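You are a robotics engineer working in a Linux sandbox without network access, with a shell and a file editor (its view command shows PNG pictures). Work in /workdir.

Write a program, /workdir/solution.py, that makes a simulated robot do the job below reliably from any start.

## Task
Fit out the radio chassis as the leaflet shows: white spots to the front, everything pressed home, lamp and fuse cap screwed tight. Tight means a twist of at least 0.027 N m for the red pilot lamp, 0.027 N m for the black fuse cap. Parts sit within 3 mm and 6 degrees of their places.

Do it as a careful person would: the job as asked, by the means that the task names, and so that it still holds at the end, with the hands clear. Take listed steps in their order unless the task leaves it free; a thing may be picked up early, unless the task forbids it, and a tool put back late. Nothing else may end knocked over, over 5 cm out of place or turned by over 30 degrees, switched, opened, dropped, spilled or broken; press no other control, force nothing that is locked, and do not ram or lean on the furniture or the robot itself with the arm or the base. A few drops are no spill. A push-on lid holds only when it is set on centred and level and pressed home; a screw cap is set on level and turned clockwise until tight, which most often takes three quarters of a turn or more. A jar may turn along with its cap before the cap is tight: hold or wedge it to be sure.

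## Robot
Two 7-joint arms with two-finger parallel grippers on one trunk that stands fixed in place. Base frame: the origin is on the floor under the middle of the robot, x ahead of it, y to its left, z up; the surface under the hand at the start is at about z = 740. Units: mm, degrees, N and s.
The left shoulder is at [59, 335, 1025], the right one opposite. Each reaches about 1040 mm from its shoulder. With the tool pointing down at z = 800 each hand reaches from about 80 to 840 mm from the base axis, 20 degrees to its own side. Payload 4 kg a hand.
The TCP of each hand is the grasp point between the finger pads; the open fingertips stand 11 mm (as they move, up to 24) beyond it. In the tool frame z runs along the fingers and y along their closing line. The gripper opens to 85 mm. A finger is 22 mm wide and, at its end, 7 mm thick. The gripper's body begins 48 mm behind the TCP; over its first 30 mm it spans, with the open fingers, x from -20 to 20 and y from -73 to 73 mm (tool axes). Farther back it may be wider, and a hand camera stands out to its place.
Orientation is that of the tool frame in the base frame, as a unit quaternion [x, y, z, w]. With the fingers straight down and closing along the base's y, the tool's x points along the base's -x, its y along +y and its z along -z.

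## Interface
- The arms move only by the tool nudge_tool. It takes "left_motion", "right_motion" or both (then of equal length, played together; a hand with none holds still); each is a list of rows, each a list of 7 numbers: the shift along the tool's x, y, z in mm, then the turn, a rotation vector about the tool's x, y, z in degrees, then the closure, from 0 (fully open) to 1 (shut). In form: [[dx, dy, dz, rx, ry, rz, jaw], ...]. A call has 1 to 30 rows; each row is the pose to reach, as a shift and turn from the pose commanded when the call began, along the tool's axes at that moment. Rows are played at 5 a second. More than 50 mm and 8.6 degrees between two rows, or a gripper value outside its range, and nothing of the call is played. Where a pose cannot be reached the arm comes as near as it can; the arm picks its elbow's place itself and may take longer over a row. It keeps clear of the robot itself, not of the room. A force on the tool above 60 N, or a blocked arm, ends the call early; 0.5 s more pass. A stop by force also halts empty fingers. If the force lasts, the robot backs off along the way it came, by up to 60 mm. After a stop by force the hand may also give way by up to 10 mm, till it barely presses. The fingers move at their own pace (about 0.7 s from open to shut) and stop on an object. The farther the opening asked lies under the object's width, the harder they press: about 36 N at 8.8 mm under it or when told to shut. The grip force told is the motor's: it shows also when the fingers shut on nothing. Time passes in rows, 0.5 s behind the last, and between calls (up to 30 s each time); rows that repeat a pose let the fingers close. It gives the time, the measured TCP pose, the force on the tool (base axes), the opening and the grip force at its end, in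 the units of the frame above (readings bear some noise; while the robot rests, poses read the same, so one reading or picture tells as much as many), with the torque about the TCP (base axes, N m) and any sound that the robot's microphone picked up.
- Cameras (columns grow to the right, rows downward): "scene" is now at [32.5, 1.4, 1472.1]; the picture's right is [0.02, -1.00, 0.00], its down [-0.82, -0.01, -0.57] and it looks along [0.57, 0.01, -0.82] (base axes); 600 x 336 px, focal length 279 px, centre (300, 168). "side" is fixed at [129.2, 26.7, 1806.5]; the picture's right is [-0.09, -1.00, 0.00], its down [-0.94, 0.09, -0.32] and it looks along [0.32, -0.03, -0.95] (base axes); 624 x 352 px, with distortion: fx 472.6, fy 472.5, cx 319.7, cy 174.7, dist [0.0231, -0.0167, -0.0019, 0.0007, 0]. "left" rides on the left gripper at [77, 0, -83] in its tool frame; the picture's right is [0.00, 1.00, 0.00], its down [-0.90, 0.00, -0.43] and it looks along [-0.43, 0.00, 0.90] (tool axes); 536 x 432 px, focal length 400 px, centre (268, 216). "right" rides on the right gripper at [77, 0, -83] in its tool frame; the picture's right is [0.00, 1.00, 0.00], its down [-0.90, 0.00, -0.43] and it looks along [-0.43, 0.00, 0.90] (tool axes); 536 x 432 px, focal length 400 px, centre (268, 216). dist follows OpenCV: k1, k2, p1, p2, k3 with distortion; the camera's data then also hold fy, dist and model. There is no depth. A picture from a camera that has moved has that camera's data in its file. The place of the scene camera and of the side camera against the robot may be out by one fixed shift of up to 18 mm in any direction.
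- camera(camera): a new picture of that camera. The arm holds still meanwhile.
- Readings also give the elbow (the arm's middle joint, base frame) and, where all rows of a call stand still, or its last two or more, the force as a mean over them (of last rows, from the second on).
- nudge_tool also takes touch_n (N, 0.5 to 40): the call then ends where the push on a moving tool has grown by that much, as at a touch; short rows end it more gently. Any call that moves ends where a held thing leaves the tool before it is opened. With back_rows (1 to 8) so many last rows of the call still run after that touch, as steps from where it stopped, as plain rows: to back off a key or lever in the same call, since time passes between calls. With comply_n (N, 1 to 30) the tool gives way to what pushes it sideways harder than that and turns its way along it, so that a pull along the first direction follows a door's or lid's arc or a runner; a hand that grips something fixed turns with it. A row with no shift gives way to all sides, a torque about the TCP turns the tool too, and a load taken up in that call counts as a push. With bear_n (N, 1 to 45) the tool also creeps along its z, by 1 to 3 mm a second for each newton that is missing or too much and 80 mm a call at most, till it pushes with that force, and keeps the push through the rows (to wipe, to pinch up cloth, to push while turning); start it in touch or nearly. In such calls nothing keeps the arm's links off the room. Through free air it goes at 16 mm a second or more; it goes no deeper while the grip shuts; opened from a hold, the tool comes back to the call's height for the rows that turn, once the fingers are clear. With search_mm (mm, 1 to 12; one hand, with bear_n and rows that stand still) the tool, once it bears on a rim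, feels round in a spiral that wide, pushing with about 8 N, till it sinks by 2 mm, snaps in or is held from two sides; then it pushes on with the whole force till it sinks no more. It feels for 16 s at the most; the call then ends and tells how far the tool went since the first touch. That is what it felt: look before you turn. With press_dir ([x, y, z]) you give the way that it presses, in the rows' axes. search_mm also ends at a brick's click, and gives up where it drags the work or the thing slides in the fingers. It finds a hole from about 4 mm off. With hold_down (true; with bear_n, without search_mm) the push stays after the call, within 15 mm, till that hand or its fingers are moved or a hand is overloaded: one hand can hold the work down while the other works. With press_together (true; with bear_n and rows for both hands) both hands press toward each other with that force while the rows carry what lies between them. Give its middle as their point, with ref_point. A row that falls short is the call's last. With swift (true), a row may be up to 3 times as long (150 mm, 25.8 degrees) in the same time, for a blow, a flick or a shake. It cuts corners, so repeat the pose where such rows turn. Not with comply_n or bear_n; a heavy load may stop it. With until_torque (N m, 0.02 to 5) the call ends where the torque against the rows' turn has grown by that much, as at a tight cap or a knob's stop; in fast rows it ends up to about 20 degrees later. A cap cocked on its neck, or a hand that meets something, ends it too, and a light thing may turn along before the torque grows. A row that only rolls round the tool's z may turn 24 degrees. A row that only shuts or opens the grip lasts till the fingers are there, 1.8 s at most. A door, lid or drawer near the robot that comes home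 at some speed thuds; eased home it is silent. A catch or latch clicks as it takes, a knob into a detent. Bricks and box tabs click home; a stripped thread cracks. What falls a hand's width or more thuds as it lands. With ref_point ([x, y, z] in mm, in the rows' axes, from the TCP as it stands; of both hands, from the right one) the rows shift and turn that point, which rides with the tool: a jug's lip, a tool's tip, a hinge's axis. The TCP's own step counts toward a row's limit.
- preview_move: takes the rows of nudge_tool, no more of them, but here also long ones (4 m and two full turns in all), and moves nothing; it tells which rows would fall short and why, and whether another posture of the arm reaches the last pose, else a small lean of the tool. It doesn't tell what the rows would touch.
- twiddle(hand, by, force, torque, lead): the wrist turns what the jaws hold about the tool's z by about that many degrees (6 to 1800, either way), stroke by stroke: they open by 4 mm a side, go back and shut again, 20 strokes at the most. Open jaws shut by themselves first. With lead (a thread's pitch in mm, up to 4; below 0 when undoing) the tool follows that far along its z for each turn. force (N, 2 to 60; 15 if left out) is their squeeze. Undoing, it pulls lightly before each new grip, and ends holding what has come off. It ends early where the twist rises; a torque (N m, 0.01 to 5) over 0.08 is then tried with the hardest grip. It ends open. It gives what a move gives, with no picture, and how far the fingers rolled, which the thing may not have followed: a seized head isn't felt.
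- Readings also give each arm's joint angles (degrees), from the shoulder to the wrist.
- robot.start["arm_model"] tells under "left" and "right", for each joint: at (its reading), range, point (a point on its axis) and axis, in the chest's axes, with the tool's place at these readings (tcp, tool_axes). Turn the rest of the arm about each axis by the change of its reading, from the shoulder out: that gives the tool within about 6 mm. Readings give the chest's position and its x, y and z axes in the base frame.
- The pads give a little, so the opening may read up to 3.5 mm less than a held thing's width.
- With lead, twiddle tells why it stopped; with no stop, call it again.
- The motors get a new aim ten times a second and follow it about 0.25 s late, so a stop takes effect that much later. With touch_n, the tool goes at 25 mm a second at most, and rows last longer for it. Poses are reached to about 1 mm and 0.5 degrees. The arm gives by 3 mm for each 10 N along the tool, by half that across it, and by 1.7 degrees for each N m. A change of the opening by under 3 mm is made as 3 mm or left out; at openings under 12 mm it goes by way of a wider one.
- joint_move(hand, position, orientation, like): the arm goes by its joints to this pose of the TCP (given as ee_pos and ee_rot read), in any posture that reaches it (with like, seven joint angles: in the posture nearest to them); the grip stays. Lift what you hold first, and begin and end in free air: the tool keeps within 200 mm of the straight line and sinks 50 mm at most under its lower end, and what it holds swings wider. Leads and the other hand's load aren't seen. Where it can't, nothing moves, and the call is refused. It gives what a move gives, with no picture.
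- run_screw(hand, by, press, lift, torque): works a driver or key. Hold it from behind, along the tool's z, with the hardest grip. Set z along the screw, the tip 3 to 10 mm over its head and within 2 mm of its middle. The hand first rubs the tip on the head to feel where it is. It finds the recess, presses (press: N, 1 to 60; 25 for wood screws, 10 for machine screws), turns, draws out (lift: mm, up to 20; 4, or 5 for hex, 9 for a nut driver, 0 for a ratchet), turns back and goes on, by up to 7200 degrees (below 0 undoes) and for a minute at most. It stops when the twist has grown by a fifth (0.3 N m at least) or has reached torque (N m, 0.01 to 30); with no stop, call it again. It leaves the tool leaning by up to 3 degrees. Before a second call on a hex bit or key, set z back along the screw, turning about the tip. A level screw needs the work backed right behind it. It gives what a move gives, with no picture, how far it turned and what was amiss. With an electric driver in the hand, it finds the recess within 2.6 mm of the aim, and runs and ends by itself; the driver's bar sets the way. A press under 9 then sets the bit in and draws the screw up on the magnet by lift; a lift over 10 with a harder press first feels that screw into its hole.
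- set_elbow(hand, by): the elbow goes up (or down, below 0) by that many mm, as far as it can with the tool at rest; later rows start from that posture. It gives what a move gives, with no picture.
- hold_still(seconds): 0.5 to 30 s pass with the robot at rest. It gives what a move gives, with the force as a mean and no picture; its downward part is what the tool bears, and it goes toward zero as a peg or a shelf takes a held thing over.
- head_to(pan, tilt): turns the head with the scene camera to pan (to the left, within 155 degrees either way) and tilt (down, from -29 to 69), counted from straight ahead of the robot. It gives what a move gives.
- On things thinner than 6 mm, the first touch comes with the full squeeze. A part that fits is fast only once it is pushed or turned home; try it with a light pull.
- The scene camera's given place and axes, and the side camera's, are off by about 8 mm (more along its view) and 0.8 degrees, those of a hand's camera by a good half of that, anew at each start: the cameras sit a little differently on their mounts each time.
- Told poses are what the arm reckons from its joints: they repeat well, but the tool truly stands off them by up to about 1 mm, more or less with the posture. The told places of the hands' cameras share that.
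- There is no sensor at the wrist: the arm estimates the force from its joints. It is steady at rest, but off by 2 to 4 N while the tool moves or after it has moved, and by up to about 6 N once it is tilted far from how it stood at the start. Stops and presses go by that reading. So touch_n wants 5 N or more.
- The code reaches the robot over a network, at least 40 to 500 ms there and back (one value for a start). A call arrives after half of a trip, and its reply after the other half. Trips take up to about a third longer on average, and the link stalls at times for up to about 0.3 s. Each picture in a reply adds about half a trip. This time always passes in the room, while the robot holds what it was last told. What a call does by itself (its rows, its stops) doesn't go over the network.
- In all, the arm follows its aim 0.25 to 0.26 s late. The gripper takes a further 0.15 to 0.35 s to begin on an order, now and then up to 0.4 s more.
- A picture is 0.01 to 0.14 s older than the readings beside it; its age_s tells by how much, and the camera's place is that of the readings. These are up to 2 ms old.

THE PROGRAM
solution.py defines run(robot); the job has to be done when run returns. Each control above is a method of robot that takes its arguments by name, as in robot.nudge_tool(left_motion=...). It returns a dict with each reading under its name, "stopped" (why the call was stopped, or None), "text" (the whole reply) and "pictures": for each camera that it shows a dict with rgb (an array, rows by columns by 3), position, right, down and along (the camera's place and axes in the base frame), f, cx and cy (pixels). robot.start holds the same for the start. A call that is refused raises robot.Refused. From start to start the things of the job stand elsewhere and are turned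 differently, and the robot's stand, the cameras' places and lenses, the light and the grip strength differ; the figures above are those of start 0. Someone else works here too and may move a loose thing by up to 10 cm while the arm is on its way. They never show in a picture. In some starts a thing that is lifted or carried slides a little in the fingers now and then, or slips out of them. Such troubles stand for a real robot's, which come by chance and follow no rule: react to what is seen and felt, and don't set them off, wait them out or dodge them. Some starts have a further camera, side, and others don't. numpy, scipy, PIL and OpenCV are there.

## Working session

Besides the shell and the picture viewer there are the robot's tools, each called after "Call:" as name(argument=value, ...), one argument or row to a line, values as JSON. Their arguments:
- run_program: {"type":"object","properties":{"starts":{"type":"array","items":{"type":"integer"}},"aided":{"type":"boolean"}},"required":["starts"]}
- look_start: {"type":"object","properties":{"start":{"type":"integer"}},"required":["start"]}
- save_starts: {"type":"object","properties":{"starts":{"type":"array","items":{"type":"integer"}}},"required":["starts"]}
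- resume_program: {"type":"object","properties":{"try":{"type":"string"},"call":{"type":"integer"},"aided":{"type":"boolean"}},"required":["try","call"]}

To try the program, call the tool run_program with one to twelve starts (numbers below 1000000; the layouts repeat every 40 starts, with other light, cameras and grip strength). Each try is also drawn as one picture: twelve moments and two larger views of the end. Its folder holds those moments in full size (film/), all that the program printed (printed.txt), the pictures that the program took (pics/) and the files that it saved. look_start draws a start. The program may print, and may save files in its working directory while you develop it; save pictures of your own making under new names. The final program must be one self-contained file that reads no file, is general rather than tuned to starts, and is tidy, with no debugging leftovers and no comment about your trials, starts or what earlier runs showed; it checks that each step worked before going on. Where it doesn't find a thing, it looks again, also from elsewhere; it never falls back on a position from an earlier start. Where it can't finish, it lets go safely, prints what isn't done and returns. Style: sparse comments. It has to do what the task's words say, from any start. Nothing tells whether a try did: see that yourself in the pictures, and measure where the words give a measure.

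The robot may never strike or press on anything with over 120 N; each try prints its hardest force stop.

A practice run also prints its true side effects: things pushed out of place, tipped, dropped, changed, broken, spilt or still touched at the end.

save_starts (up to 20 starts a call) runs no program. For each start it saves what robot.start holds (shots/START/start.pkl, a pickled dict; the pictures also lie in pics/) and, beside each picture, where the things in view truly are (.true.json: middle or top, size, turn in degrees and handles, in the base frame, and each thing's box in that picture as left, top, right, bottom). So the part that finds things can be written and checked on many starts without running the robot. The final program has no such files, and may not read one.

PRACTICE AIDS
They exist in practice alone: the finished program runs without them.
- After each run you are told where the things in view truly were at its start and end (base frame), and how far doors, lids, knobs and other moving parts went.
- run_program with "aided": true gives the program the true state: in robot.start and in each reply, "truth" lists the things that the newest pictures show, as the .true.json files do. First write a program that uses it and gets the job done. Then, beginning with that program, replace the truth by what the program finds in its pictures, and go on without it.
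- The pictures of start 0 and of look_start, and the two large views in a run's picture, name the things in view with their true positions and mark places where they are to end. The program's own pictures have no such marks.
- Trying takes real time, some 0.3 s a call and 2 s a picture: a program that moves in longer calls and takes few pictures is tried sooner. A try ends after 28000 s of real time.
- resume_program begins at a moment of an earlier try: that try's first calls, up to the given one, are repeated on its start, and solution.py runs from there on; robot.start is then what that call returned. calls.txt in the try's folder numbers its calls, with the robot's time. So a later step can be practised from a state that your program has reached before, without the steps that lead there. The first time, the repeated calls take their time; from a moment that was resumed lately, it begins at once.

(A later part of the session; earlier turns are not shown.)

```bash
cd /workdir && wc -l src/*.py && cat src/a_model.py src/b_arm.py
```

```text
  424 src/a_model.py
  185 src/b_arm.py
  250 src/c_view.py
  125 src/d_find.py
  199 src/e_bench.py
  190 src/f_plan.py
  248 src/g_scout.py
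  276 src/h_fit.py
 1897 total
"""Fits out the valve radio chassis in the order of its leaflet.

Lengths are in mm and angles in degrees; poses are 4 x 4 matrices in the base frame.
"""
import itertools
from collections import namedtuple
from contextlib import suppress
from functools import cached_property, lru_cache

import cv2
import numpy as np
from scipy.optimize import least_squares
from scipy.spatial.transform import Rotation

TABLE = 740.0
UP = np.array([0.0, 0.0, 1.0])


class Trouble(Exception):
    """A step did not work out."""


# ---------------------------------------------------------------- geometry

def unit(v):
    v = np.asarray(v, float)
    return v / (np.linalg.norm(v, axis=-1, keepdims=True) + 1e-12)


def wrap(angle, period=360):
    return (angle + period / 2) % period - period / 2


def bearing(v):
    return np.degrees(np.arctan2(v[1], v[0]))


def shift(x=0.0, y=0.0, z=0.0):
    pose = np.eye(4)
    pose[:3, 3] = x, y, z
    return pose


def about(i, j, angle):
    pose = np.eye(4)
    pose[i, i] = pose[j, j] = np.cos(np.radians(angle))
    pose[j, i] = np.sin(np.radians(angle))
    pose[i, j] = -pose[j, i]
    return pose


def rx(angle):
    return about(1, 2, angle)


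def ry(angle):
    return about(2, 0, angle)


def rz(angle):
    return about(0, 1, angle)


def turned(vector):
    pose = np.eye(4)
    pose[:3, :3] = cv2.Rodrigues(np.radians(vector, dtype=float))[0]
    return pose


def nudged(x):
    return shift(*x[:3]) @ rx(x[3]) @ ry(x[4]) @ rz(x[5])


def inverse(pose):
    out = np.eye(4)
    out[:3, :3] = pose[:3, :3].T
    out[:3, 3] = -pose[:3, 3] @ pose[:3, :3]
    return out


def to_world(pose, points):
    return np.asarray(points) @ pose[:3, :3].T + pose[:3, 3]


def to_local(pose, points):
    return (np.asarray(points) - pose[:3, 3]) @ pose[:3, :3]


def lean(pose):
    """Angle between a pose's z axis and straight up."""
    return np.degrees(np.arccos(np.clip(pose[2, 2], -1, 1)))


def box_distance(points, low, high):
    d = np.maximum(np.asarray(low) - points, points - np.asarray(high))
    return np.linalg.norm(np.maximum(d, 0), axis=-1) + np.minimum(d.max(-1), 0)


def circle(x, y, z, radius, count=24):
    """Points and tangents of a level circle."""
    a = np.arange(count) * 2 * np.pi / count
    return (np.c_[x + radius * np.cos(a), y + radius * np.sin(a), z + 0 * a],
            np.c_[-np.sin(a), np.cos(a), 0 * a])


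# ---------------------------------------------------------------- the things of the job

class Shape:
    """A part's body, from a profile of (height, radius, material of the band above).

    z runs from the foot (the pin ends) to the top, and the white spot faces -y. grips are the
    heights at which it can be taken, the best first. stem is the radius that the pins or the
    thread take up. With a depth, the cross-section is a rectangle whose half width is the radius.
    recline is its lean when it lies on its side.
    """

    def __init__(self, profile, grips, stem=0.0, depth=None):
        self.grips, self.stem, self.depth = grips, stem, depth
        self.z, self.r = np.array([p[:2] for p in profile], float).T
        self.base, self.height, self.radius = self.z[0], self.z[-1], self.r.max()
        self.middle = (self.base + self.height) / 2
        self.recline = 90 - bearing([self.z[self.r.argmax()] - self.base, self.radius - self.r[1]])
        levels, materials = [profile[0][:2]], []
        for (z0, r0, material), (z1, r1, _) in zip(profile, profile[1:]):
            steps = int(np.ceil(np.hypot(z1 - z0, r1 - r0) / 4.5))
            levels += list(np.linspace((z0, r0), (z1, r1), steps + 1)[1:])
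            materials += [material] * steps
        section = circle(0, 0, 0, 1, 32)[0]
        if depth:
            side = np.array([(1, y, 0) for y in (-1, -0.77, -0.5, -0.25, 0, 0.25, 0.5, 0.77)])
            section = np.concatenate([to_world(rz(90 * i), side) for i in range(4)]) * [1, depth / self.radius, 0]
        mesh = np.array([section * max(r, 0.01) + UP * z for z, r in levels])
        beside = np.roll(mesh, -1, 1)
        cross = np.cross(beside[1:] - mesh[:-1], mesh[1:] - beside[:-1]) / 2
        self.mesh, self.materials = mesh, np.repeat(np.array(materials)[:, None], 32, 1)
        self.centres = (mesh[:-1] + mesh[1:] + beside[:-1] + beside[1:]) / 4
        self.normals, self.areas = unit(cross), np.linalg.norm(cross, axis=-1)
        if depth:
            self.materials[abs(self.centres[..., 0]) > 0.77 * self.radius] = profile[0][2]
        pins = section * [stem, 2 if depth else stem, 0]
        self.hull = np.r_[mesh[:, ::2].reshape(-1, 3), pins[::4]]
        self.pins = 0.75 * pins[::2] + 4 * UP

    @cached_property
    def rests(self):
        """Ways to rest on a level at the origin, as (manner, poses, heights at which its colour may be centred)."""
        ways = [("level", rx(0)), ("level", rx(self.recline))] + [("leaning", rx(tilt)) for tilt in (35, 70, 110)]
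        ways += [("level", rx(180))] * int(self.height < 80) + [("sunk", rx(0))] * bool(self.stem)
        ways += [("level", rx(90) @ rz(90))] * bool(self.depth)
        rests = []
        for manner, turn in ways:
            pose, upright = turn @ shift(z=-self.middle), abs(turn[2, 2]) > 0.99
            heights = to_world(pose, self.mesh if manner == "sunk" else self.hull)[..., 2]
            spins = range(0, 360, 24) if not upright else range(0, 180, 15) if self.depth else [0]
            slides = [0] if upright else np.array([-0.3, 0, 0.3]) * (self.height - self.base)
            poses = [shift(z=-heights.min()) @ rz(spin) @ shift(y=slide) @ pose for spin in spins for slide in slides]
            rests.append((manner, np.array(poses), [-heights.min(), np.ptp(heights)][:1 + upright]))
        return rests

    def radius_at(self, z):
        return np.interp(z, self.z[1:-1], self.r[1:-1])

    def distance(self, points):
        z = points[..., 2]
        if self.depth:
            side = np.maximum(abs(points[..., 0]) - self.radius, abs(points[..., 1]) - self.depth)
            stem = np.maximum(abs(points[..., 0]) - self.stem, abs(points[..., 1]) - 2)
        else:
            rho = np.hypot(points[..., 0], points[..., 1])
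            side, stem = rho - self.radius_at(z), rho - self.stem
        body = np.maximum(side, np.maximum(self.base - z, z - self.height))
        return np.minimum(body, np.maximum(stem, np.maximum(-z, z - self.base))) if self.stem else body

    def edges(self, eye):
        """The outline, creases and colour borders that the eye sees.

        Returns points, tangents that run anticlockwise round the face beside them, and its material.
        """
        front = ((eye - self.centres) * self.normals).sum(-1) > 0
        beside = np.roll(self.mesh, -1, 1)
        corners = self.mesh[:-1], beside[:-1], beside[1:], self.mesh[1:], self.mesh[:-1]
        found = []
        for k, (by, axis) in enumerate(((1, 0), (-1, 1), (-1, 0), (1, 1))):
            crease = (self.normals * np.roll(self.normals, by, axis)).sum(-1) < 0.6
            border = self.materials != np.roll(self.materials, by, axis)
            chosen = front & (~np.roll(front, by, axis) | (by > 0) & (crease | border))
            chosen &= np.linalg.norm(corners[k + 1] - corners[k], axis=-1) > 0.3
            inner = np.roll(front, by, axis) & ~border
            found.append((corners[k][chosen], corners[k + 1][chosen], np.where(inner, "", self.materials)[chosen]))
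        a, b, materials = map(np.concatenate, zip(*found))
        points = (a + b) / 2
        rays = points[:, None] + unit(eye - points)[:, None] * np.arange(8, 70, 8)[:, None]
        free = self.distance(rays).min(1) > -0.3
        return points[free], unit(b - a)[free], materials[free]


def valve_shape(material, bulb):
    base = [(13, 0, "black"), (13, 14.5, "black"), (33, 14.5, "black"), (33, 13.8, material)]
    return Shape(base + [(z, r, material) for z, r in bulb], (bulb[1][0] + 2, 26), stem=10)


def coil_shape(material, winding):
    return Shape([(13, 0, material), (13, 14, material), (31, 14, "copper"), (31 + winding, 14, material),
                  (64, 14, material), (64, 0, None)], (48, 58, 34, 20), stem=9.5)


def knob_shape(material, radius):
    return Shape([(0, 0, material), (0, radius, material), (13, radius - 0.8, material),
                  (17, radius - 1.8, material), (18, radius / 2, material), (18, 0, None)], (13,))


SLIM_BULB = [(42, 14.5), (64, 16.5), (70, 16.2), (78, 12.2), (86, 11.3), (91, 8.8), (94, 4.8), (95, 0)]
GREY_BULB = [(42, 15), (68, 19), (76, 18.6), (86, 14), (94, 13.2), (100, 10.2), (104, 5), (105, 0)]
CLEAR_BULB = [(42, 15), (71, 20), (79, 19.6), (90, 14.8), (100, 13.8), (107, 10.6), (111, 5.4), (112, 0)]
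LAMP = Shape([(10, 0, "red"), (10, 8, "red"), (23, 8, "red"), (28, 6, "red"), (30.5, 2.8, "red"),
              (31, 0, None)], (23,), stem=4.8)
FUSE_CAP = Shape([(10, 0, "black"), (10, 9, "black"), (26, 8.9, "black"), (26, 0, None)], (23,), stem=4.8)
CAPACITOR = Shape([(13, 0, "orange"), (13, 15, "orange"), (72.5, 15, "orange"), (73, 12.7, "metal"),
                   (73, 0, None)], (54, 66, 38, 22), stem=9.5)
CRYSTAL = Shape([(11, 0, "black"), (11, 11.7, "black"), (15.3, 11.7, "metal"), (35.8, 11.7, "black"),
                 (41, 11.7, "black"), (41, 0, None)], (30, 38, 20), stem=7.5, depth=9.7)
CAN = Shape([(0, 0, "mirror"), (0, 23.5, "mirror"), (61, 23.5, "metal"), (64, 20.5, "metal"),
             (64, 0, None)], (46, 58, 30))

# The chroma of a material in shade and in gloss, and its spread in hue and in brightness.
MATERIALS = {
    "baize": ((-0.18, -0.20, 3.1), (-0.16, -0.15, 4.5), 0.035, 0.30),
    "wood": ((0.19, -0.37, 4.0), (0.13, -0.28, 5.1), 0.028, 0.25),
    "enamel": ((-0.11, 0.02, 3.8), (-0.07, 0.04, 4.7), 0.028, 0.30),
    "paper": ((0.03, -0.09, 4.6), (0.03, -0.09, 5.3), 0.05, 0.25),
    "black": ((0.08, -0.16, 3.0), (0.06, -0.06, 3.8), 0.07, 0.25),
    "grey": ((0.04, -0.09, 4.2), (0.01, -0.03, 4.75), 0.03, 0.20),
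    "metal": ((0.04, -0.08, 4.6), (0.00, -0.01, 5.6), 0.04, 0.25),
    "cream": ((0.10, -0.29, 4.95), (0.07, -0.22, 5.35), 0.02, 0.15),
    "brown": ((0.38, -0.32, 3.7), (0.24, -0.13, 4.4), 0.06, 0.30),
    "gold": ((0.27, -0.78, 4.2), (0.21, -0.54, 4.65), 0.045, 0.30),
    "yellow": ((0.23, -1.45, 4.4), (0.18, -0.85, 4.7), 0.07, 0.35),
    "copper": ((0.68, -0.90, 3.8), (0.44, -0.50, 4.5), 0.10, 0.50),
    "orange": ((0.66, -1.10, 4.15), (0.48, -0.52, 4.45), 0.08, 0.35),
    "red": ((1.25, -0.25, 4.0), (0.70, -0.10, 4.4), 0.11, 0.45),
    "green": ((-0.75, -0.52, 4.1), (-0.40, -0.35, 4.5), 0.07, 0.40),
    "blue": ((-0.45, 0.55, 4.2), (-0.22, 0.28, 4.5), 0.07, 0.45),
}


class Part:
    """kind: screw, push (no pins) or plug. socket: its place on the chassis.

    entry and home are the heights of its foot over the chassis top when it rests on the
    mouth of its socket and when it is home. period: the turn after which it looks the same.
    sure: its pose is up to date. studied: it has been seen from close by, with its white spot if it stands.
    """

    def __init__(self, name, shape, colour, kind, socket, entry=0.0, home=None, period=0):
        self.name, self.shape, self.colour, self.kind = name, shape, colour, kind
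        self.socket, self.entry, self.period = socket, entry, period
        self.home = -shape.base if home is None else home
        self.pose = None
        self.sides = itertools.cycle((0, 120, -120, 60, -60, 180))
        self.sure = self.studied = self.fitted = False

    @property
    def centre(self):
        return to_world(self.pose, UP * self.shape.middle)

    def is_near(self, pose):
        return np.linalg.norm((pose - self.pose)[:3, 2:] * [40, 1]) < 10

    def is_seen_at(self, pose):
        """Takes a pose from the pictures; a round part keeps its supposed turn about its axis."""
        if self.pose is not None and not self.shape.depth:
            pose = pose @ rz(bearing(self.pose[:3, 0] @ pose[:3, :3]))
        self.studied = self.studied and self.sure and self.is_near(pose)
        self.pose, self.sure = pose, True

    def distance(self, points):
        return self.shape.distance(to_local(self.pose, points))

    def hides(self, points, eye):
        toward = unit(eye - points)
        along = ((self.centre - points) * toward).sum(-1, keepdims=True)
        near = np.linalg.norm(points + along * toward - self.centre, axis=-1) < self.shape.height / 2 + 12
        steps = np.maximum(along[near] + np.linspace(-0.6, 0.6, 31) * (self.shape.height + 10), 1.5)
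        hidden = np.zeros(near.shape, bool)
        hidden[near] = (self.distance(points[near][:, None] + toward[near][:, None] * steps[..., None]) < 0.5).any(-1)
        return hidden

    def bounds(self):
        ends = to_world(self.pose, [0 * UP, self.shape.height * UP])
        return ends.min(0) - self.shape.radius, ends.max(0) + self.shape.radius


def leaflet_steps():
    def plug(name, shape, colour, socket):
        return Part(name, shape, colour, "plug", socket, period=360)

    small_knob = knob_shape("brown", 13)
    return [
        [Part("pilot lamp", LAMP, "red", "screw", (56, -68), 11, 2),
         Part("fuse cap", FUSE_CAP, "black", "screw", (138, -12), 11, 2)],
        [Part("tuning knob", knob_shape("cream", 19), "cream", "push", (-122, -68), 16, 4),
         Part("volume knob", small_knob, "brown", "push", (-60, -68), 16, 4),
         Part("tone knob", small_knob, "brown", "push", (-4, -68), 16, 4)],
        [plug("capacitor", CAPACITOR, "orange", (88, -6)),
         Part("crystal", CRYSTAL, "black", "plug", (118, -66), period=180)],
        [plug("blue coil", coil_shape("blue", 8), "blue", (22, 0)),
         plug("yellow coil", coil_shape("yellow", 14), "yellow", (-50, 0)),
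         plug("green coil", coil_shape("green", 20), "green", (-122, 0))],
        [Part(f"can over the {colour} coil", CAN, "metal", "push", (x, 0), 8, 0)
         for colour, x in (("green", -122), ("yellow", -50), ("blue", 22))],
        [plug("clear valve", valve_shape("glass", CLEAR_BULB), "black", (55, 66)),
         plug("grey valve", valve_shape("grey", GREY_BULB), "grey", (-6, 66)),
         plug("gold valve", valve_shape("gold", SLIM_BULB), "gold", (-67, 66)),
         plug("red valve", valve_shape("red", SLIM_BULB), "red", (-128, 66))],
    ]


class Blocks:
    """A solid made of boxes, each given by its lowest and highest corner."""

    def __init__(self, boxes, pose=None):
        self.boxes, self.pose = np.array(boxes, float), pose
        self.corners = np.array([list(itertools.product(*box.T)) for box in self.boxes])

    def distance(self, points):
        local = to_local(self.pose, points)
        return np.min([box_distance(local, *box) for box in self.boxes], 0)

    def bounds(self):
        corners = to_world(self.pose, self.corners)
        return corners.min((0, 1)), corners.max((0, 1))

    def hides(self, points, eye, margin=-0.3):
        start = to_local(self.pose, eye)
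        ray = np.moveaxis(to_local(self.pose, points) - start + 1e-9, -1, 0)
        hidden = np.zeros(points.shape[:-1], bool)
        for low, high in self.boxes + [[-margin], [margin]] - start:
            enter, leave = 0.0, 1.0
            for k in range(3):
                a, b = low[k] / ray[k], high[k] / ray[k]
                enter, leave = np.maximum(enter, np.minimum(a, b)), np.minimum(leave, np.maximum(a, b))
            hidden |= enter < leave
        return hidden


class Board(Blocks):
    """A box on the table, posed by the middle of its top. discs: (x, y, radius, colour) on it."""

    def __init__(self, name, half, height, colour, discs=(), blocks=()):
        super().__init__([((-half[0], -half[1], -height), (half[0], half[1], 0)), *blocks])
        self.name, self.half, self.top = name, np.array(half, float), TABLE + height
        self.colour, self.discs = colour, discs

    def covers(self, points, margin=0.0):
        return (abs(to_local(self.pose, points)[..., :2]) < self.half + margin).all(-1)

    def edges(self):
        curves = [circle(x, y, 0, r) for x, y, r, _ in self.discs]
        corners = np.array([(1, 1, 0), (-1, 1, 0), (-1, -1, 0), (1, -1, 0)]) * [*self.half, 0]
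        for a, b in zip(corners, np.roll(corners, 1, 0)):
            curves.append((np.linspace(a, b, 22)[1:-1], np.tile(unit(b - a), (20, 1))))
        points, tangents = map(np.concatenate, zip(*curves))
        return points, tangents, np.full(len(points), "")


RINGS = [(-128, 66, (135, 42, 38)), (-67, 66, (150, 115, 56)), (-6, 66, (112, 110, 108)),
         (55, 66, (170, 168, 158)), (88, -6, (170, 88, 40))]
RACK_HOLES = [(x, y, 10.3) for y in (0, 90) for x in (-90, -30, 30, 90)] + [(30, -90, 8.2)]
LEAFLET_CORNER = np.array([211, 147, 267])
WOOD, BAKELITE, BAIZE = (160, 130, 90), (80, 56, 46), (62, 82, 64)


def make_boards():
    discs = [(x, y, 21.9, colour) for x, y, colour in RINGS] + [(118, -66, 15, (62, 50, 46))]
    discs += [(x, y, 12.7, BAKELITE) for x, y, _ in RINGS] + [(x, 0, 12.7, BAKELITE) for x in (-122, -50, 22)]
    posts = [(x, -68, 4, 16) for x in (-122, -60, -4)] + [(56, -68, 8.5, 11), (138, -12, 8.5, 11)]
    fittings = [((95, 30, 0), (155, 100, 52))] + [((x - r, y - r, 0), (x + r, y + r, h)) for x, y, r, h in posts]
    return (Board("chassis", (159.5, 99.5), 54, (90, 97, 100), discs, fittings),
            Board("rack", (125, 135), 19, WOOD, [(*hole, (50, 40, 26)) for hole in RACK_HOLES]),
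            Board("tray", (125, 135), 19, WOOD))


def make_leaflet():
    """The leaflet's stand, posed by the middle of the sheet's lower edge."""
    half, depth, height = LEAFLET_CORNER
    return Blocks([((-half - 6, depth * i / 8 - 3, 0), (half + 6, depth + 45, height * (i + 1) / 8 + 4))
                   for i in range(8)])


# ---------------------------------------------------------------- the hand

def tip_length(opening):
    """How far the fingertips stand beyond the TCP."""
    return 24.3 - 57 * (1 - np.sqrt(1 - (opening / 114 - 0.1045) ** 2))


def finger_boxes(opening):
    h, e, wide = opening / 2, tip_length(opening), 61 + 0.15 * opening
    one = [(11, h, h + 7, e - 38, e), (8, h + 7, h + 13.5, e - 40, e - 6), (14, h - 1, h + 16, e - 58, e - 38),
           (14, h + 16, h + 32, e - 60, e - 43), (19, 0.6 * h, (h + 38 + wide) / 2, e - 76, e - 58),
           (20, 20, wide, -95, e - 76)]
    return [box for x, y0, y1, z0, z1 in one
            for box in (((-x, y0, z0), (x, y1, z1)), ((-x, -y1, z0), (x, -y0, z1)))]


CAMERA = (77, 0, -83)
HAND_BOXES = [((-20, -30, -100), (20, 30, -48)), ((-57, -17, -119), (-30, 17, -81)),
              ((62, -22, -116), (100, 22, -80)), ((35, -46, -173), (81, 46, -139))]


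def box_points(low, high, spacing):
    axes = [np.linspace(a, b, int(np.ceil((b - a) / spacing)) + 1) for a, b in zip(low, high)]
    points = np.stack(np.meshgrid(*axes), -1).reshape(-1, 3)
    return points[box_distance(points, low, high) > -1e-6]


@lru_cache(maxsize=None)
def hand_points(opening):
    """Points on the hand and wrist in the tool frame, and the room that each should have."""
    fingers = finger_boxes(opening)
    tips = np.concatenate([box_points(*box, 7.5) for box in fingers[:4]])
    links = np.concatenate([box_points(*box, 14) for box in fingers[4:] + HAND_BOXES])
    wrist = np.concatenate([circle(0, 0, z, 39 if z > -200 else 48, 14)[0] for z in range(-100, -370, -24)])
    return np.r_[tips, links, wrist], np.repeat([0.0, 2.5, 10.0], [len(tips), len(links), len(wrist)])


# ---------------------------------------------------------------- the arms

def tilt_and_spin(pose):
    """A tool's lean from straight down, as a level rotation vector, and its turn about the vertical."""
    axis = np.cross(pose[:3, 2], UP)
    tilt = unit(axis) * (180 - lean(pose))
    return np.r_[tilt[:2], bearing((turned(-tilt) @ pose)[:3, 0])]


def zyz_angles(pose):
    return np.array([bearing(pose[:, 2]), lean(pose), bearing(pose[2, :2] * [-1, 1])])


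def tool_pose(position, angles):
    return shift(*position) @ turned([angles[0], angles[1], 0]) @ rz(angles[2]) @ rx(180)


def between(start, goal, step=40.0, turn=0.0):
    """Poses a row apart along a straight line; the spin goes the way that is nearest to turn."""
    first, move = tilt_and_spin(start), goal[:3, 3] - start[:3, 3]
    change = tilt_and_spin(goal) - first
    change[2] = turn + wrap(change[2] - turn)
    count = max(np.linalg.norm(move) / step, (np.linalg.norm(change) + 0.4 * np.linalg.norm(change[:2])) / 8.3)
    shares = np.linspace(0, 1, int(np.ceil(count - 1e-4)) + 1)[1:]
    return [tool_pose(start[:3, 3] + share * move, first + share * change) for share in shares]


class Arm:
    def __init__(self, robot, side):
        self.robot, self.side, self.sign = robot, side, 1 if side == "left" else -1
        self.reply = robot.start
        model = robot.start["arm_model"][side]
        joints = np.array(model["point"]) + robot.start["chest position"]
        self.shoulder = joints[1]
        self.upper, self.fore = np.linalg.norm(joints[3] - joints[1]), np.linalg.norm(joints[5] - joints[3])
        self.hand = np.linalg.norm(np.subtract(model["tcp"], model["point"][5]))
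        self.flange = np.eye(4)
        self.flange[:3, :3] = self.forward(model["at"])[:3, :3].T @ np.transpose(model["tool_axes"])
        self.aim = self.pose
        self.jaw = 0.0
        self.sounds = ""
        self.load = self.grasp = None
        self.mount_error = np.zeros(6)
        self.gain = np.ones(3)

    @property
    def pose(self):
        pose = shift(*self.reply[self.side + "_ee_pos"])
        pose[:3, :3] = Rotation.from_quat(self.reply[self.side + "_ee_rot"]).as_matrix()
        return pose

    @property
    def joints(self):
        return np.array(self.reply[self.side + "_joint angles"])

    @property
    def opening(self):
        return self.reply[self.side + "_grip_width"]

    @property
    def force(self):
        return np.array(self.reply[self.side + "_force"])

    def forward(self, q):
        s = self.sign
        elbow = shift(*self.shoulder) @ rz(-s * q[0]) @ ry(q[1]) @ rz(s * q[2]) @ shift(z=self.upper)
        wrist = elbow @ ry(q[3]) @ shift(z=self.fore)
        return wrist @ rz(s * q[4]) @ ry(q[5]) @ rz(s * q[6]) @ shift(z=self.hand) @ self.flange

    def slack(self, pose):
        """How much farther the wrist could be from the shoulder."""
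        return self.upper + self.fore - 10 - np.linalg.norm(to_world(pose, -self.hand * UP) - self.shoulder)

    def posture(self, pose):
        """Joint angles for a pose, with the elbow up and room left in every joint, or None."""
        span = to_world(pose, -self.hand * UP) - self.shoulder
        d, a, b, s = np.linalg.norm(span), self.upper, self.fore, self.sign
        if self.slack(pose) < 0 or d < 275 or span[0] < 60:
            return None
        bend = np.degrees(np.arccos((d * d - a * a - b * b) / (2 * a * b)))
        pitch = np.degrees(np.arccos(span[2] / d) - np.arccos((d * d + a * a - b * b) / (2 * a * d)))
        for swivel in (0, -12, 12, -25, 25) if pitch > 12 else (0,):
            upper = turned(unit(span) * s * swivel) @ rz(bearing(span)) @ ry(pitch)
            q = zyz_angles(upper) * [-s, 1, s] if swivel else [-s * bearing(span), pitch, 0.0]
            w = zyz_angles((upper @ ry(bend)).T @ pose @ self.flange.T) * [s, 1, s]
            if abs(w[0]) < 150 and 14 < w[1] < 111 and abs(w[2]) < 164:
                return np.r_[q, bend, w]
        return None

    def effort(self, pose):
        return abs(self.posture(pose)[6] - self.joints[6])

    def call(self, tool, **arguments):
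        try:
            self.reply = getattr(self.robot, tool)(**arguments)
        except self.robot.Refused as refusal:
            raise Trouble(f"{tool} was refused: {refusal}") from None
        self.sounds += " " + str(self.reply.get("heard", ""))
        if self.load:
            self.load.pose = self.pose @ inverse(self.grasp)
            if self.opening < 9:
                self.load.sure, self.load, self.aim = False, None, self.pose
                raise Trouble("it slipped out of the fingers")
        return self.reply["stopped"]

    def play(self, poses, **options):
        """Runs through the poses; returns why it stopped early, or None."""
        for first in range(0, len(poses), 21):
            steps = inverse(self.aim) @ np.array(poses[first:first + 21])
            turns = Rotation.from_matrix(steps[:, :3, :3]).as_rotvec(degrees=True)
            rows = np.c_[steps[:, :3, 3], turns, [self.jaw] * len(steps)].round(4).tolist()
            stopped = self.call("nudge_tool", **{self.side + "_motion": rows}, **options)
            self.aim = self.pose if stopped or "bear_n" in options else poses[first + len(rows) - 1]
            if stopped:
                return stopped
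        return None

    def line(self, goal, step=35.0, **options):
        return self.play(between(self.aim, goal, step), **options)

    def trim(self, goal):
        """Takes out what the tool stands off a goal that it was sent to."""
        miss = (goal - self.pose)[:3, 3]
        if np.linalg.norm(miss[:2]) > 0.35:
            self.play([shift(*miss) @ self.aim])

    def push(self, depth, force):
        return self.line(shift(z=-depth) @ self.aim, 1.5, touch_n=force)

    def bear(self, pose, point, force, sway=0.0):
        """Pushes straight down at a point, with the tool at the pose; sway is the radius of a wiggle.

        The arm gives at its wrist, elbow and shoulder, so it is aimed beyond the pose by as much.
        """
        push, elbow = -force * UP, np.array(self.reply[self.side + "_elbow"])
        hinge = unit(np.cross(elbow - self.shoulder, to_world(pose, -self.hand * UP) - elbow))
        for pivot, give in ((pose[:3, 3], 1.7 * np.eye(3)), (elbow, 0.042 * np.outer(hinge, hinge)),
                            (self.shoulder, 0.065 * np.eye(3))):
            pose = shift(*pivot) @ turned(give @ np.cross(point - pivot, push) / 1000) @ shift(*-pivot) @ pose
        pose = shift(*0.15 * (push + push @ pose[:3, 2] * pose[:3, 2])) @ pose
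        poses = between(self.aim, pose, 2.2)
        poses += [shift(*offset) @ pose for offset in circle(0, 0, 0, sway, 8)[0] if sway] * 2
        return self.play(poses + [pose])

    def ease(self):
        """Takes the push off a tool that is held back."""
        if np.linalg.norm((self.aim - self.pose)[:3, 3]) > 2.5:
            self.line(self.pose)

    def feel_round(self, radius, force):
        self.play([self.aim] * 2, bear_n=force, search_mm=radius, press_dir=(-self.aim[2, :3]).tolist())

    def set_opening(self, opening):
        jaw = float(np.clip(1 - opening / 85, 0, 1))
        if jaw != self.jaw or abs(self.opening - opening) > 3:
            self.jaw = jaw
            self.play([self.aim])

    def route(self, goal, height):
        """Poses that lead up to the height, across and down to the goal, within the joints' ranges."""
        joints = np.linspace(self.joints, self.posture(goal), 16)
        turn = wrap(np.diff([tilt_and_spin(self.forward(q))[2] for q in joints])).sum()
        above = [shift(z=max(height - pose[2, 3], 0)) @ pose for pose in (self.aim, goal)]
        poses = between(self.aim, above[0]) + between(*above, turn=turn) + between(above[1], goal)
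        for i, pose in enumerate(poses):
            inward = unit((self.shoulder - to_world(pose, -self.hand * UP))[:2])
            poses[i] = shift(*inward * max(-1.2 * self.slack(pose), 0)) @ pose
        return poses

    def swing(self, pose):
        stopped = self.call("joint_move", hand=self.side, like=self.posture(pose).tolist(),
                            position=pose[:3, 3].tolist(),
                            orientation=Rotation.from_matrix(pose[:3, :3]).as_quat().tolist())
        self.aim = self.pose if stopped else pose
        return stopped

    def is_at(self, pose):
        miss = inverse(pose) @ self.pose
        return np.linalg.norm(miss[:3, 3]) < 4 and np.trace(miss[:3, :3]) > 2.998

    def is_twisted(self):
        """Whether the upper arm has wound so far round that straight moves would run into its limits."""
        return self.joints[1] < -10 or abs(self.joints[2]) > 80
```

```bash
cd /workdir && cat src/h_fit.py
```

```text
# ---------------------------------------------------------------- doing the job

class Fitter(Scout):
    TIGHT = 0.06

    def __init__(self, robot):
        super().__init__(robot)
        self.planner = Planner(self.bench, self.arms)
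        self.way_back = None

    def work(self):
        self.survey()
        for _ in range(3):
            for step in self.bench.steps:
                for part in step * 3:
                    self.fit(part)
                if not all(part.fitted for part in step):
                    raise Trouble("a step of the leaflet could not be finished")
            if self.inspect():
                return

    def fit(self, part):
        troubles = 0
        for _ in range(9):
            if part.fitted or troubles >= 3:
                return
            try:
                self.advance(part)
            except Trouble as trouble:
                print(f"{part.name}: {trouble}")
                troubles += 1 if part.pose is not None else 3
                self.recover()

    def advance(self, part):
        """Makes one move that brings the part nearer to being home."""
        if not part.sure:
            self.search(part)
        if not part.studied and not self.bench.in_socket(part):
            self.study(part)
        move = self.planner.plan(part) or self.planner.make_room(part)
        if move is None:
            part.sure = False
            raise Trouble("there is no way to take it")
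        arm = move.arm
        self.use(arm)
        if not self.reach_for(move):
            return
        if move.purpose == "drag":
            return self.drag(move)
        self.take(move)
        if move.purpose != "fit":
            return self.set_down(move)
        arm.sounds = ""
        if not self.bench.in_socket(part):
            self.insert(move)
        elif part.kind == "screw":
            self.stroke(move, -1)
        if part.kind == "screw":
            self.screw(move)
        else:
            self.press_home(move)
        part.pose, part.fitted = self.bench.seat(part, part.home), True

    def recover(self):
        """Leaves the hand empty and in free air."""
        arm = self.active
        if arm is None:
            return
        if arm.load:
            arm.load.sure = False
            try:
                if not self.bench.in_socket(arm.load):
                    self.set_down(self.way_back)
            except Trouble:
                if arm.load:
                    with suppress(Trouble):
                        arm.line(shift(z=TABLE - arm.aim[2, 3]) @ arm.aim, touch_n=8)
        self.let_go(arm, max(arm.opening + 10, 20))

    def let_go(self, arm, opening):
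        arm.load = None
        arm.ease()
        arm.set_opening(opening)
        if self.bench.hand_room(arm.aim, opening) < 20:
            arm.line(shift(*way_out(arm.aim) * HOVER) @ arm.aim, 20)

    def reach_for(self, move):
        """Brings the fingers round the part; False if a last look calls for another plan."""
        arm, part = move.arm, move.part
        expected = part.pose
        tool = expected @ move.grasp
        above = shift(*way_out(tool) * HOVER)
        self.planner.failed.append(tool)
        self.travel(arm, above @ tool, move.opening)
        if not self.bench.in_socket(part):
            self.confirm(part, self.picture(arm))
        grip = to_world(move.grasp, 12 * UP)
        drift = to_world(part.pose, grip) - to_world(expected, grip)
        turn = Rotation.from_matrix((part.pose @ inverse(expected))[:3, :3]).as_rotvec(degrees=True)
        if np.linalg.norm(drift) > 6 or np.linalg.norm(turn) > 10:
            self.planner.failed.pop()
            return False
        pivot = shift(*to_world(expected, grip))
        tool = shift(*drift) @ pivot @ rz(turn[2]) @ inverse(pivot) @ tool
        arm.line(above @ tool)
        arm.line(tool, touch_n=9)
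        if not arm.is_at(tool):
            self.bench.doubt(part.centre)
            raise Trouble("the hand was stopped on its way down")
        self.planner.failed.pop()
        return True

    def drag(self, move):
        arm, part = move.arm, move.part
        arm.line(move.target @ move.grasp, touch_n=14)
        part.pose, part.sure = arm.pose @ inverse(move.grasp), False
        self.let_go(arm, move.opening)

    def take(self, move):
        arm, part = move.arm, move.part
        arm.set_opening(0)
        if abs(arm.opening - move.width) > 4.5:
            part.sure = False
            raise Trouble("the fingers did not close on it")
        held = inverse(arm.pose) @ part.pose
        middle = part.shape.height / 2 if abs(held[1, 2]) > 0.9 else to_world(move.grasp, 12 * UP)[2]
        arm.load, arm.grasp = part, inverse(shift(y=-to_world(held, middle * UP)[1]) @ held)
        part.studied &= lean(part.pose) < 11
        self.way_back = move._replace(purpose="stand", target=part.pose)
        if not self.bench.in_socket(part):
            arm.line(shift(z=35) @ arm.aim, 12)

    def line_up(self, arm, target, height, board=None):
        """Brings the held part over a target, looks at both and returns the tool pose that puts it there."""
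        self.travel(arm, shift(z=height) @ target @ arm.grasp)
        for _ in range(3):
            view, before = self.picture(arm), target @ arm.grasp
            self.check_load(arm, view)
            if board:
                target = self.check_board(arm, board, view) @ target
            tool = target @ arm.grasp
            if np.linalg.norm((tool - before)[:3] * [40, 40, 40, 1]) < 7:
                break
            self.travel(arm, shift(z=height) @ tool)
        arm.line(shift(z=height) @ tool)
        return tool

    def set_down(self, move):
        arm, part, bench = move.arm, move.part, self.bench
        in_hole = lean(move.target) < 10 and move.target[2, 3] < bench.ground(move.target[:3, 3]) - 5
        board = bench.rack if in_hole and part.kind == "plug" else None
        tool = self.line_up(arm, move.target, 30, board)
        arm.line(shift(z=-6) @ tool, 3, touch_n=8)
        if in_hole and arm.pose[2, 3] > tool[2, 3] + 5:
            arm.feel_round(4, 9)
        if arm.pose[2, 3] > tool[2, 3] + 6:
            self.planner.failed.append(tool)
            arm.line(shift(z=25) @ arm.aim)
            bench.doubt(part.centre)
            raise Trouble("it did not go all the way down")
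        part.pose = move.target
        self.let_go(arm, move.opening)

    def insert(self, move):
        """Enters the held part into its socket."""
        arm, part, bench = move.arm, move.part, self.bench
        enough = (0.55 if part.kind == "push" else 0.35) * (part.entry - part.home)
        height = 58 if part.shape is CAN else 18

        def depth():
            return bench.chassis.top + part.entry - part.pose[2, 3]

        for twist in (0, 4, -4):
            tool = self.line_up(arm, bench.seat(part, part.entry, move.target) @ rz(twist), height, bench.chassis)
            if not arm.line(shift(z=4) @ tool, touch_n=9):
                arm.trim(shift(z=4) @ tool)
                arm.push(part.entry - part.home + 10, 13)
            if -4 < depth() < enough:
                arm.feel_round(3, 15)
            if depth() > enough:
                return
            arm.line(shift(z=height + depth()) @ arm.aim)
        raise Trouble("it did not enter its socket")

    def press_home(self, move):
        """Pushes an entered part in, a plug first by its sides and then, as the others, from above."""
        arm, part = move.arm, move.part
        home = self.bench.seat(part, part.home, part.pose)
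        for sway in (0, 3.5) if part.kind == "plug" else ():
            if "snap" not in arm.sounds:
                arm.bear(home @ arm.grasp, home[:3, 3], 27, sway)
        self.let_go(arm, move.opening)
        if "snap" in arm.sounds:
            return
        tool = self.feel_top(move)
        for force, sway in ((26, 0), (38, 0), (46, 3), (52, 0)):
            if "snap" not in arm.sounds and arm.force[2] < 50:
                arm.bear(tool, home[:3, 3], force, sway)
        proud = arm.pose[2, 3] - tool[2, 3]
        arm.ease()
        arm.line(shift(z=35) @ tool)
        if "snap" not in arm.sounds and proud > 0.9:
            raise Trouble("it did not snap home")

    def feel_top(self, move):
        """Feels with shut fingers how deep a part is in its socket; returns the tool's pose on it when home."""
        arm, part, bench = move.arm, move.part, self.bench
        top = bench.seat(part, part.home + part.shape.height)[:3, 3]
        edge = np.array([-np.clip(arm.aim[2, 0] * 120, -11, 11), 0, tip_length(0)])
        tool = shift(*top - to_world(arm.aim, edge)) @ arm.aim
        arm.line(shift(z=25) @ tool)
        arm.set_opening(0)
        arm.line(shift(z=-8) @ tool, 3, touch_n=8)
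        proud = arm.pose[2, 3] - tool[2, 3]
        part.pose, part.sure = bench.seat(part, part.home + max(proud, 0), part.pose), True
        if proud < -2.5 or not bench.in_socket(part):
            part.sure = False
            raise Trouble("it is not in its socket")
        return tool

    def screw(self, move):
        """Turns a part in till the twist has been felt twice at the same place."""
        arm, part = move.arm, move.part
        upright, stops = lean(arm.aim) > 175, 0
        for _ in range(6 if upright else 24):
            if not upright and not stops:
                self.stroke(move, 1)
            arm.load = None
            stopped = arm.call("twiddle", hand=arm.side, by=1200 if upright else 15, force=15, torque=self.TIGHT,
                               lead=1.5)
            arm.aim, arm.jaw = arm.pose, 1 - min(arm.opening / 85, 1)
            stops = (stops * (arm.reply.get("fingers rolled", 0) < 25) + 1) * ("torque" in str(stopped))
            if stops == 2:
                break
        self.let_go(arm, move.opening)
        tool = self.feel_top(move)
        arm.line(shift(z=35) @ tool)
        if stops < 2 or part.pose[2, 3] > self.bench.chassis.top + part.home + 1.8:
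            raise Trouble("it did not screw tight")

    def stroke(self, move, way):
        """One swing of the whole hand about a screw, with a light grip; way 1 tightens and -1 undoes."""
        arm = move.arm
        axis = shift(*self.bench.seat(move.part, 0)[:3, 3])

        def swing(step):
            poses = (axis @ rz(step * i) @ inverse(axis) @ arm.aim for i in range(1, 21))
            arm.play(list(itertools.takewhile(
                lambda pose: arm.posture(pose) is not None and abs(arm.posture(pose)[6]) < 140
                and self.bench.hand_room(pose, move.opening, [move.part]) > 1, poses)))

        arm.load = None
        arm.set_opening(move.opening)
        swing(5 * way)
        arm.set_opening(move.width - 2.5)
        swing(-5 * way)

    def withdraw(self):
        with suppress(Trouble):
            self.recover()
        for arm in self.arms:
            with suppress(Trouble):
                self.park(arm)


def run(robot):
    fitter = Fitter(robot)
    try:
        fitter.work()
    except Trouble as trouble:
        print(f"Stopping: {trouble}.")
    fitter.withdraw()
    undone = [part.name for part in fitter.bench.parts if not part.fitted]
    print("Not done: " + ", ".join(undone) + "." if undone else "All parts are fitted.")
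```

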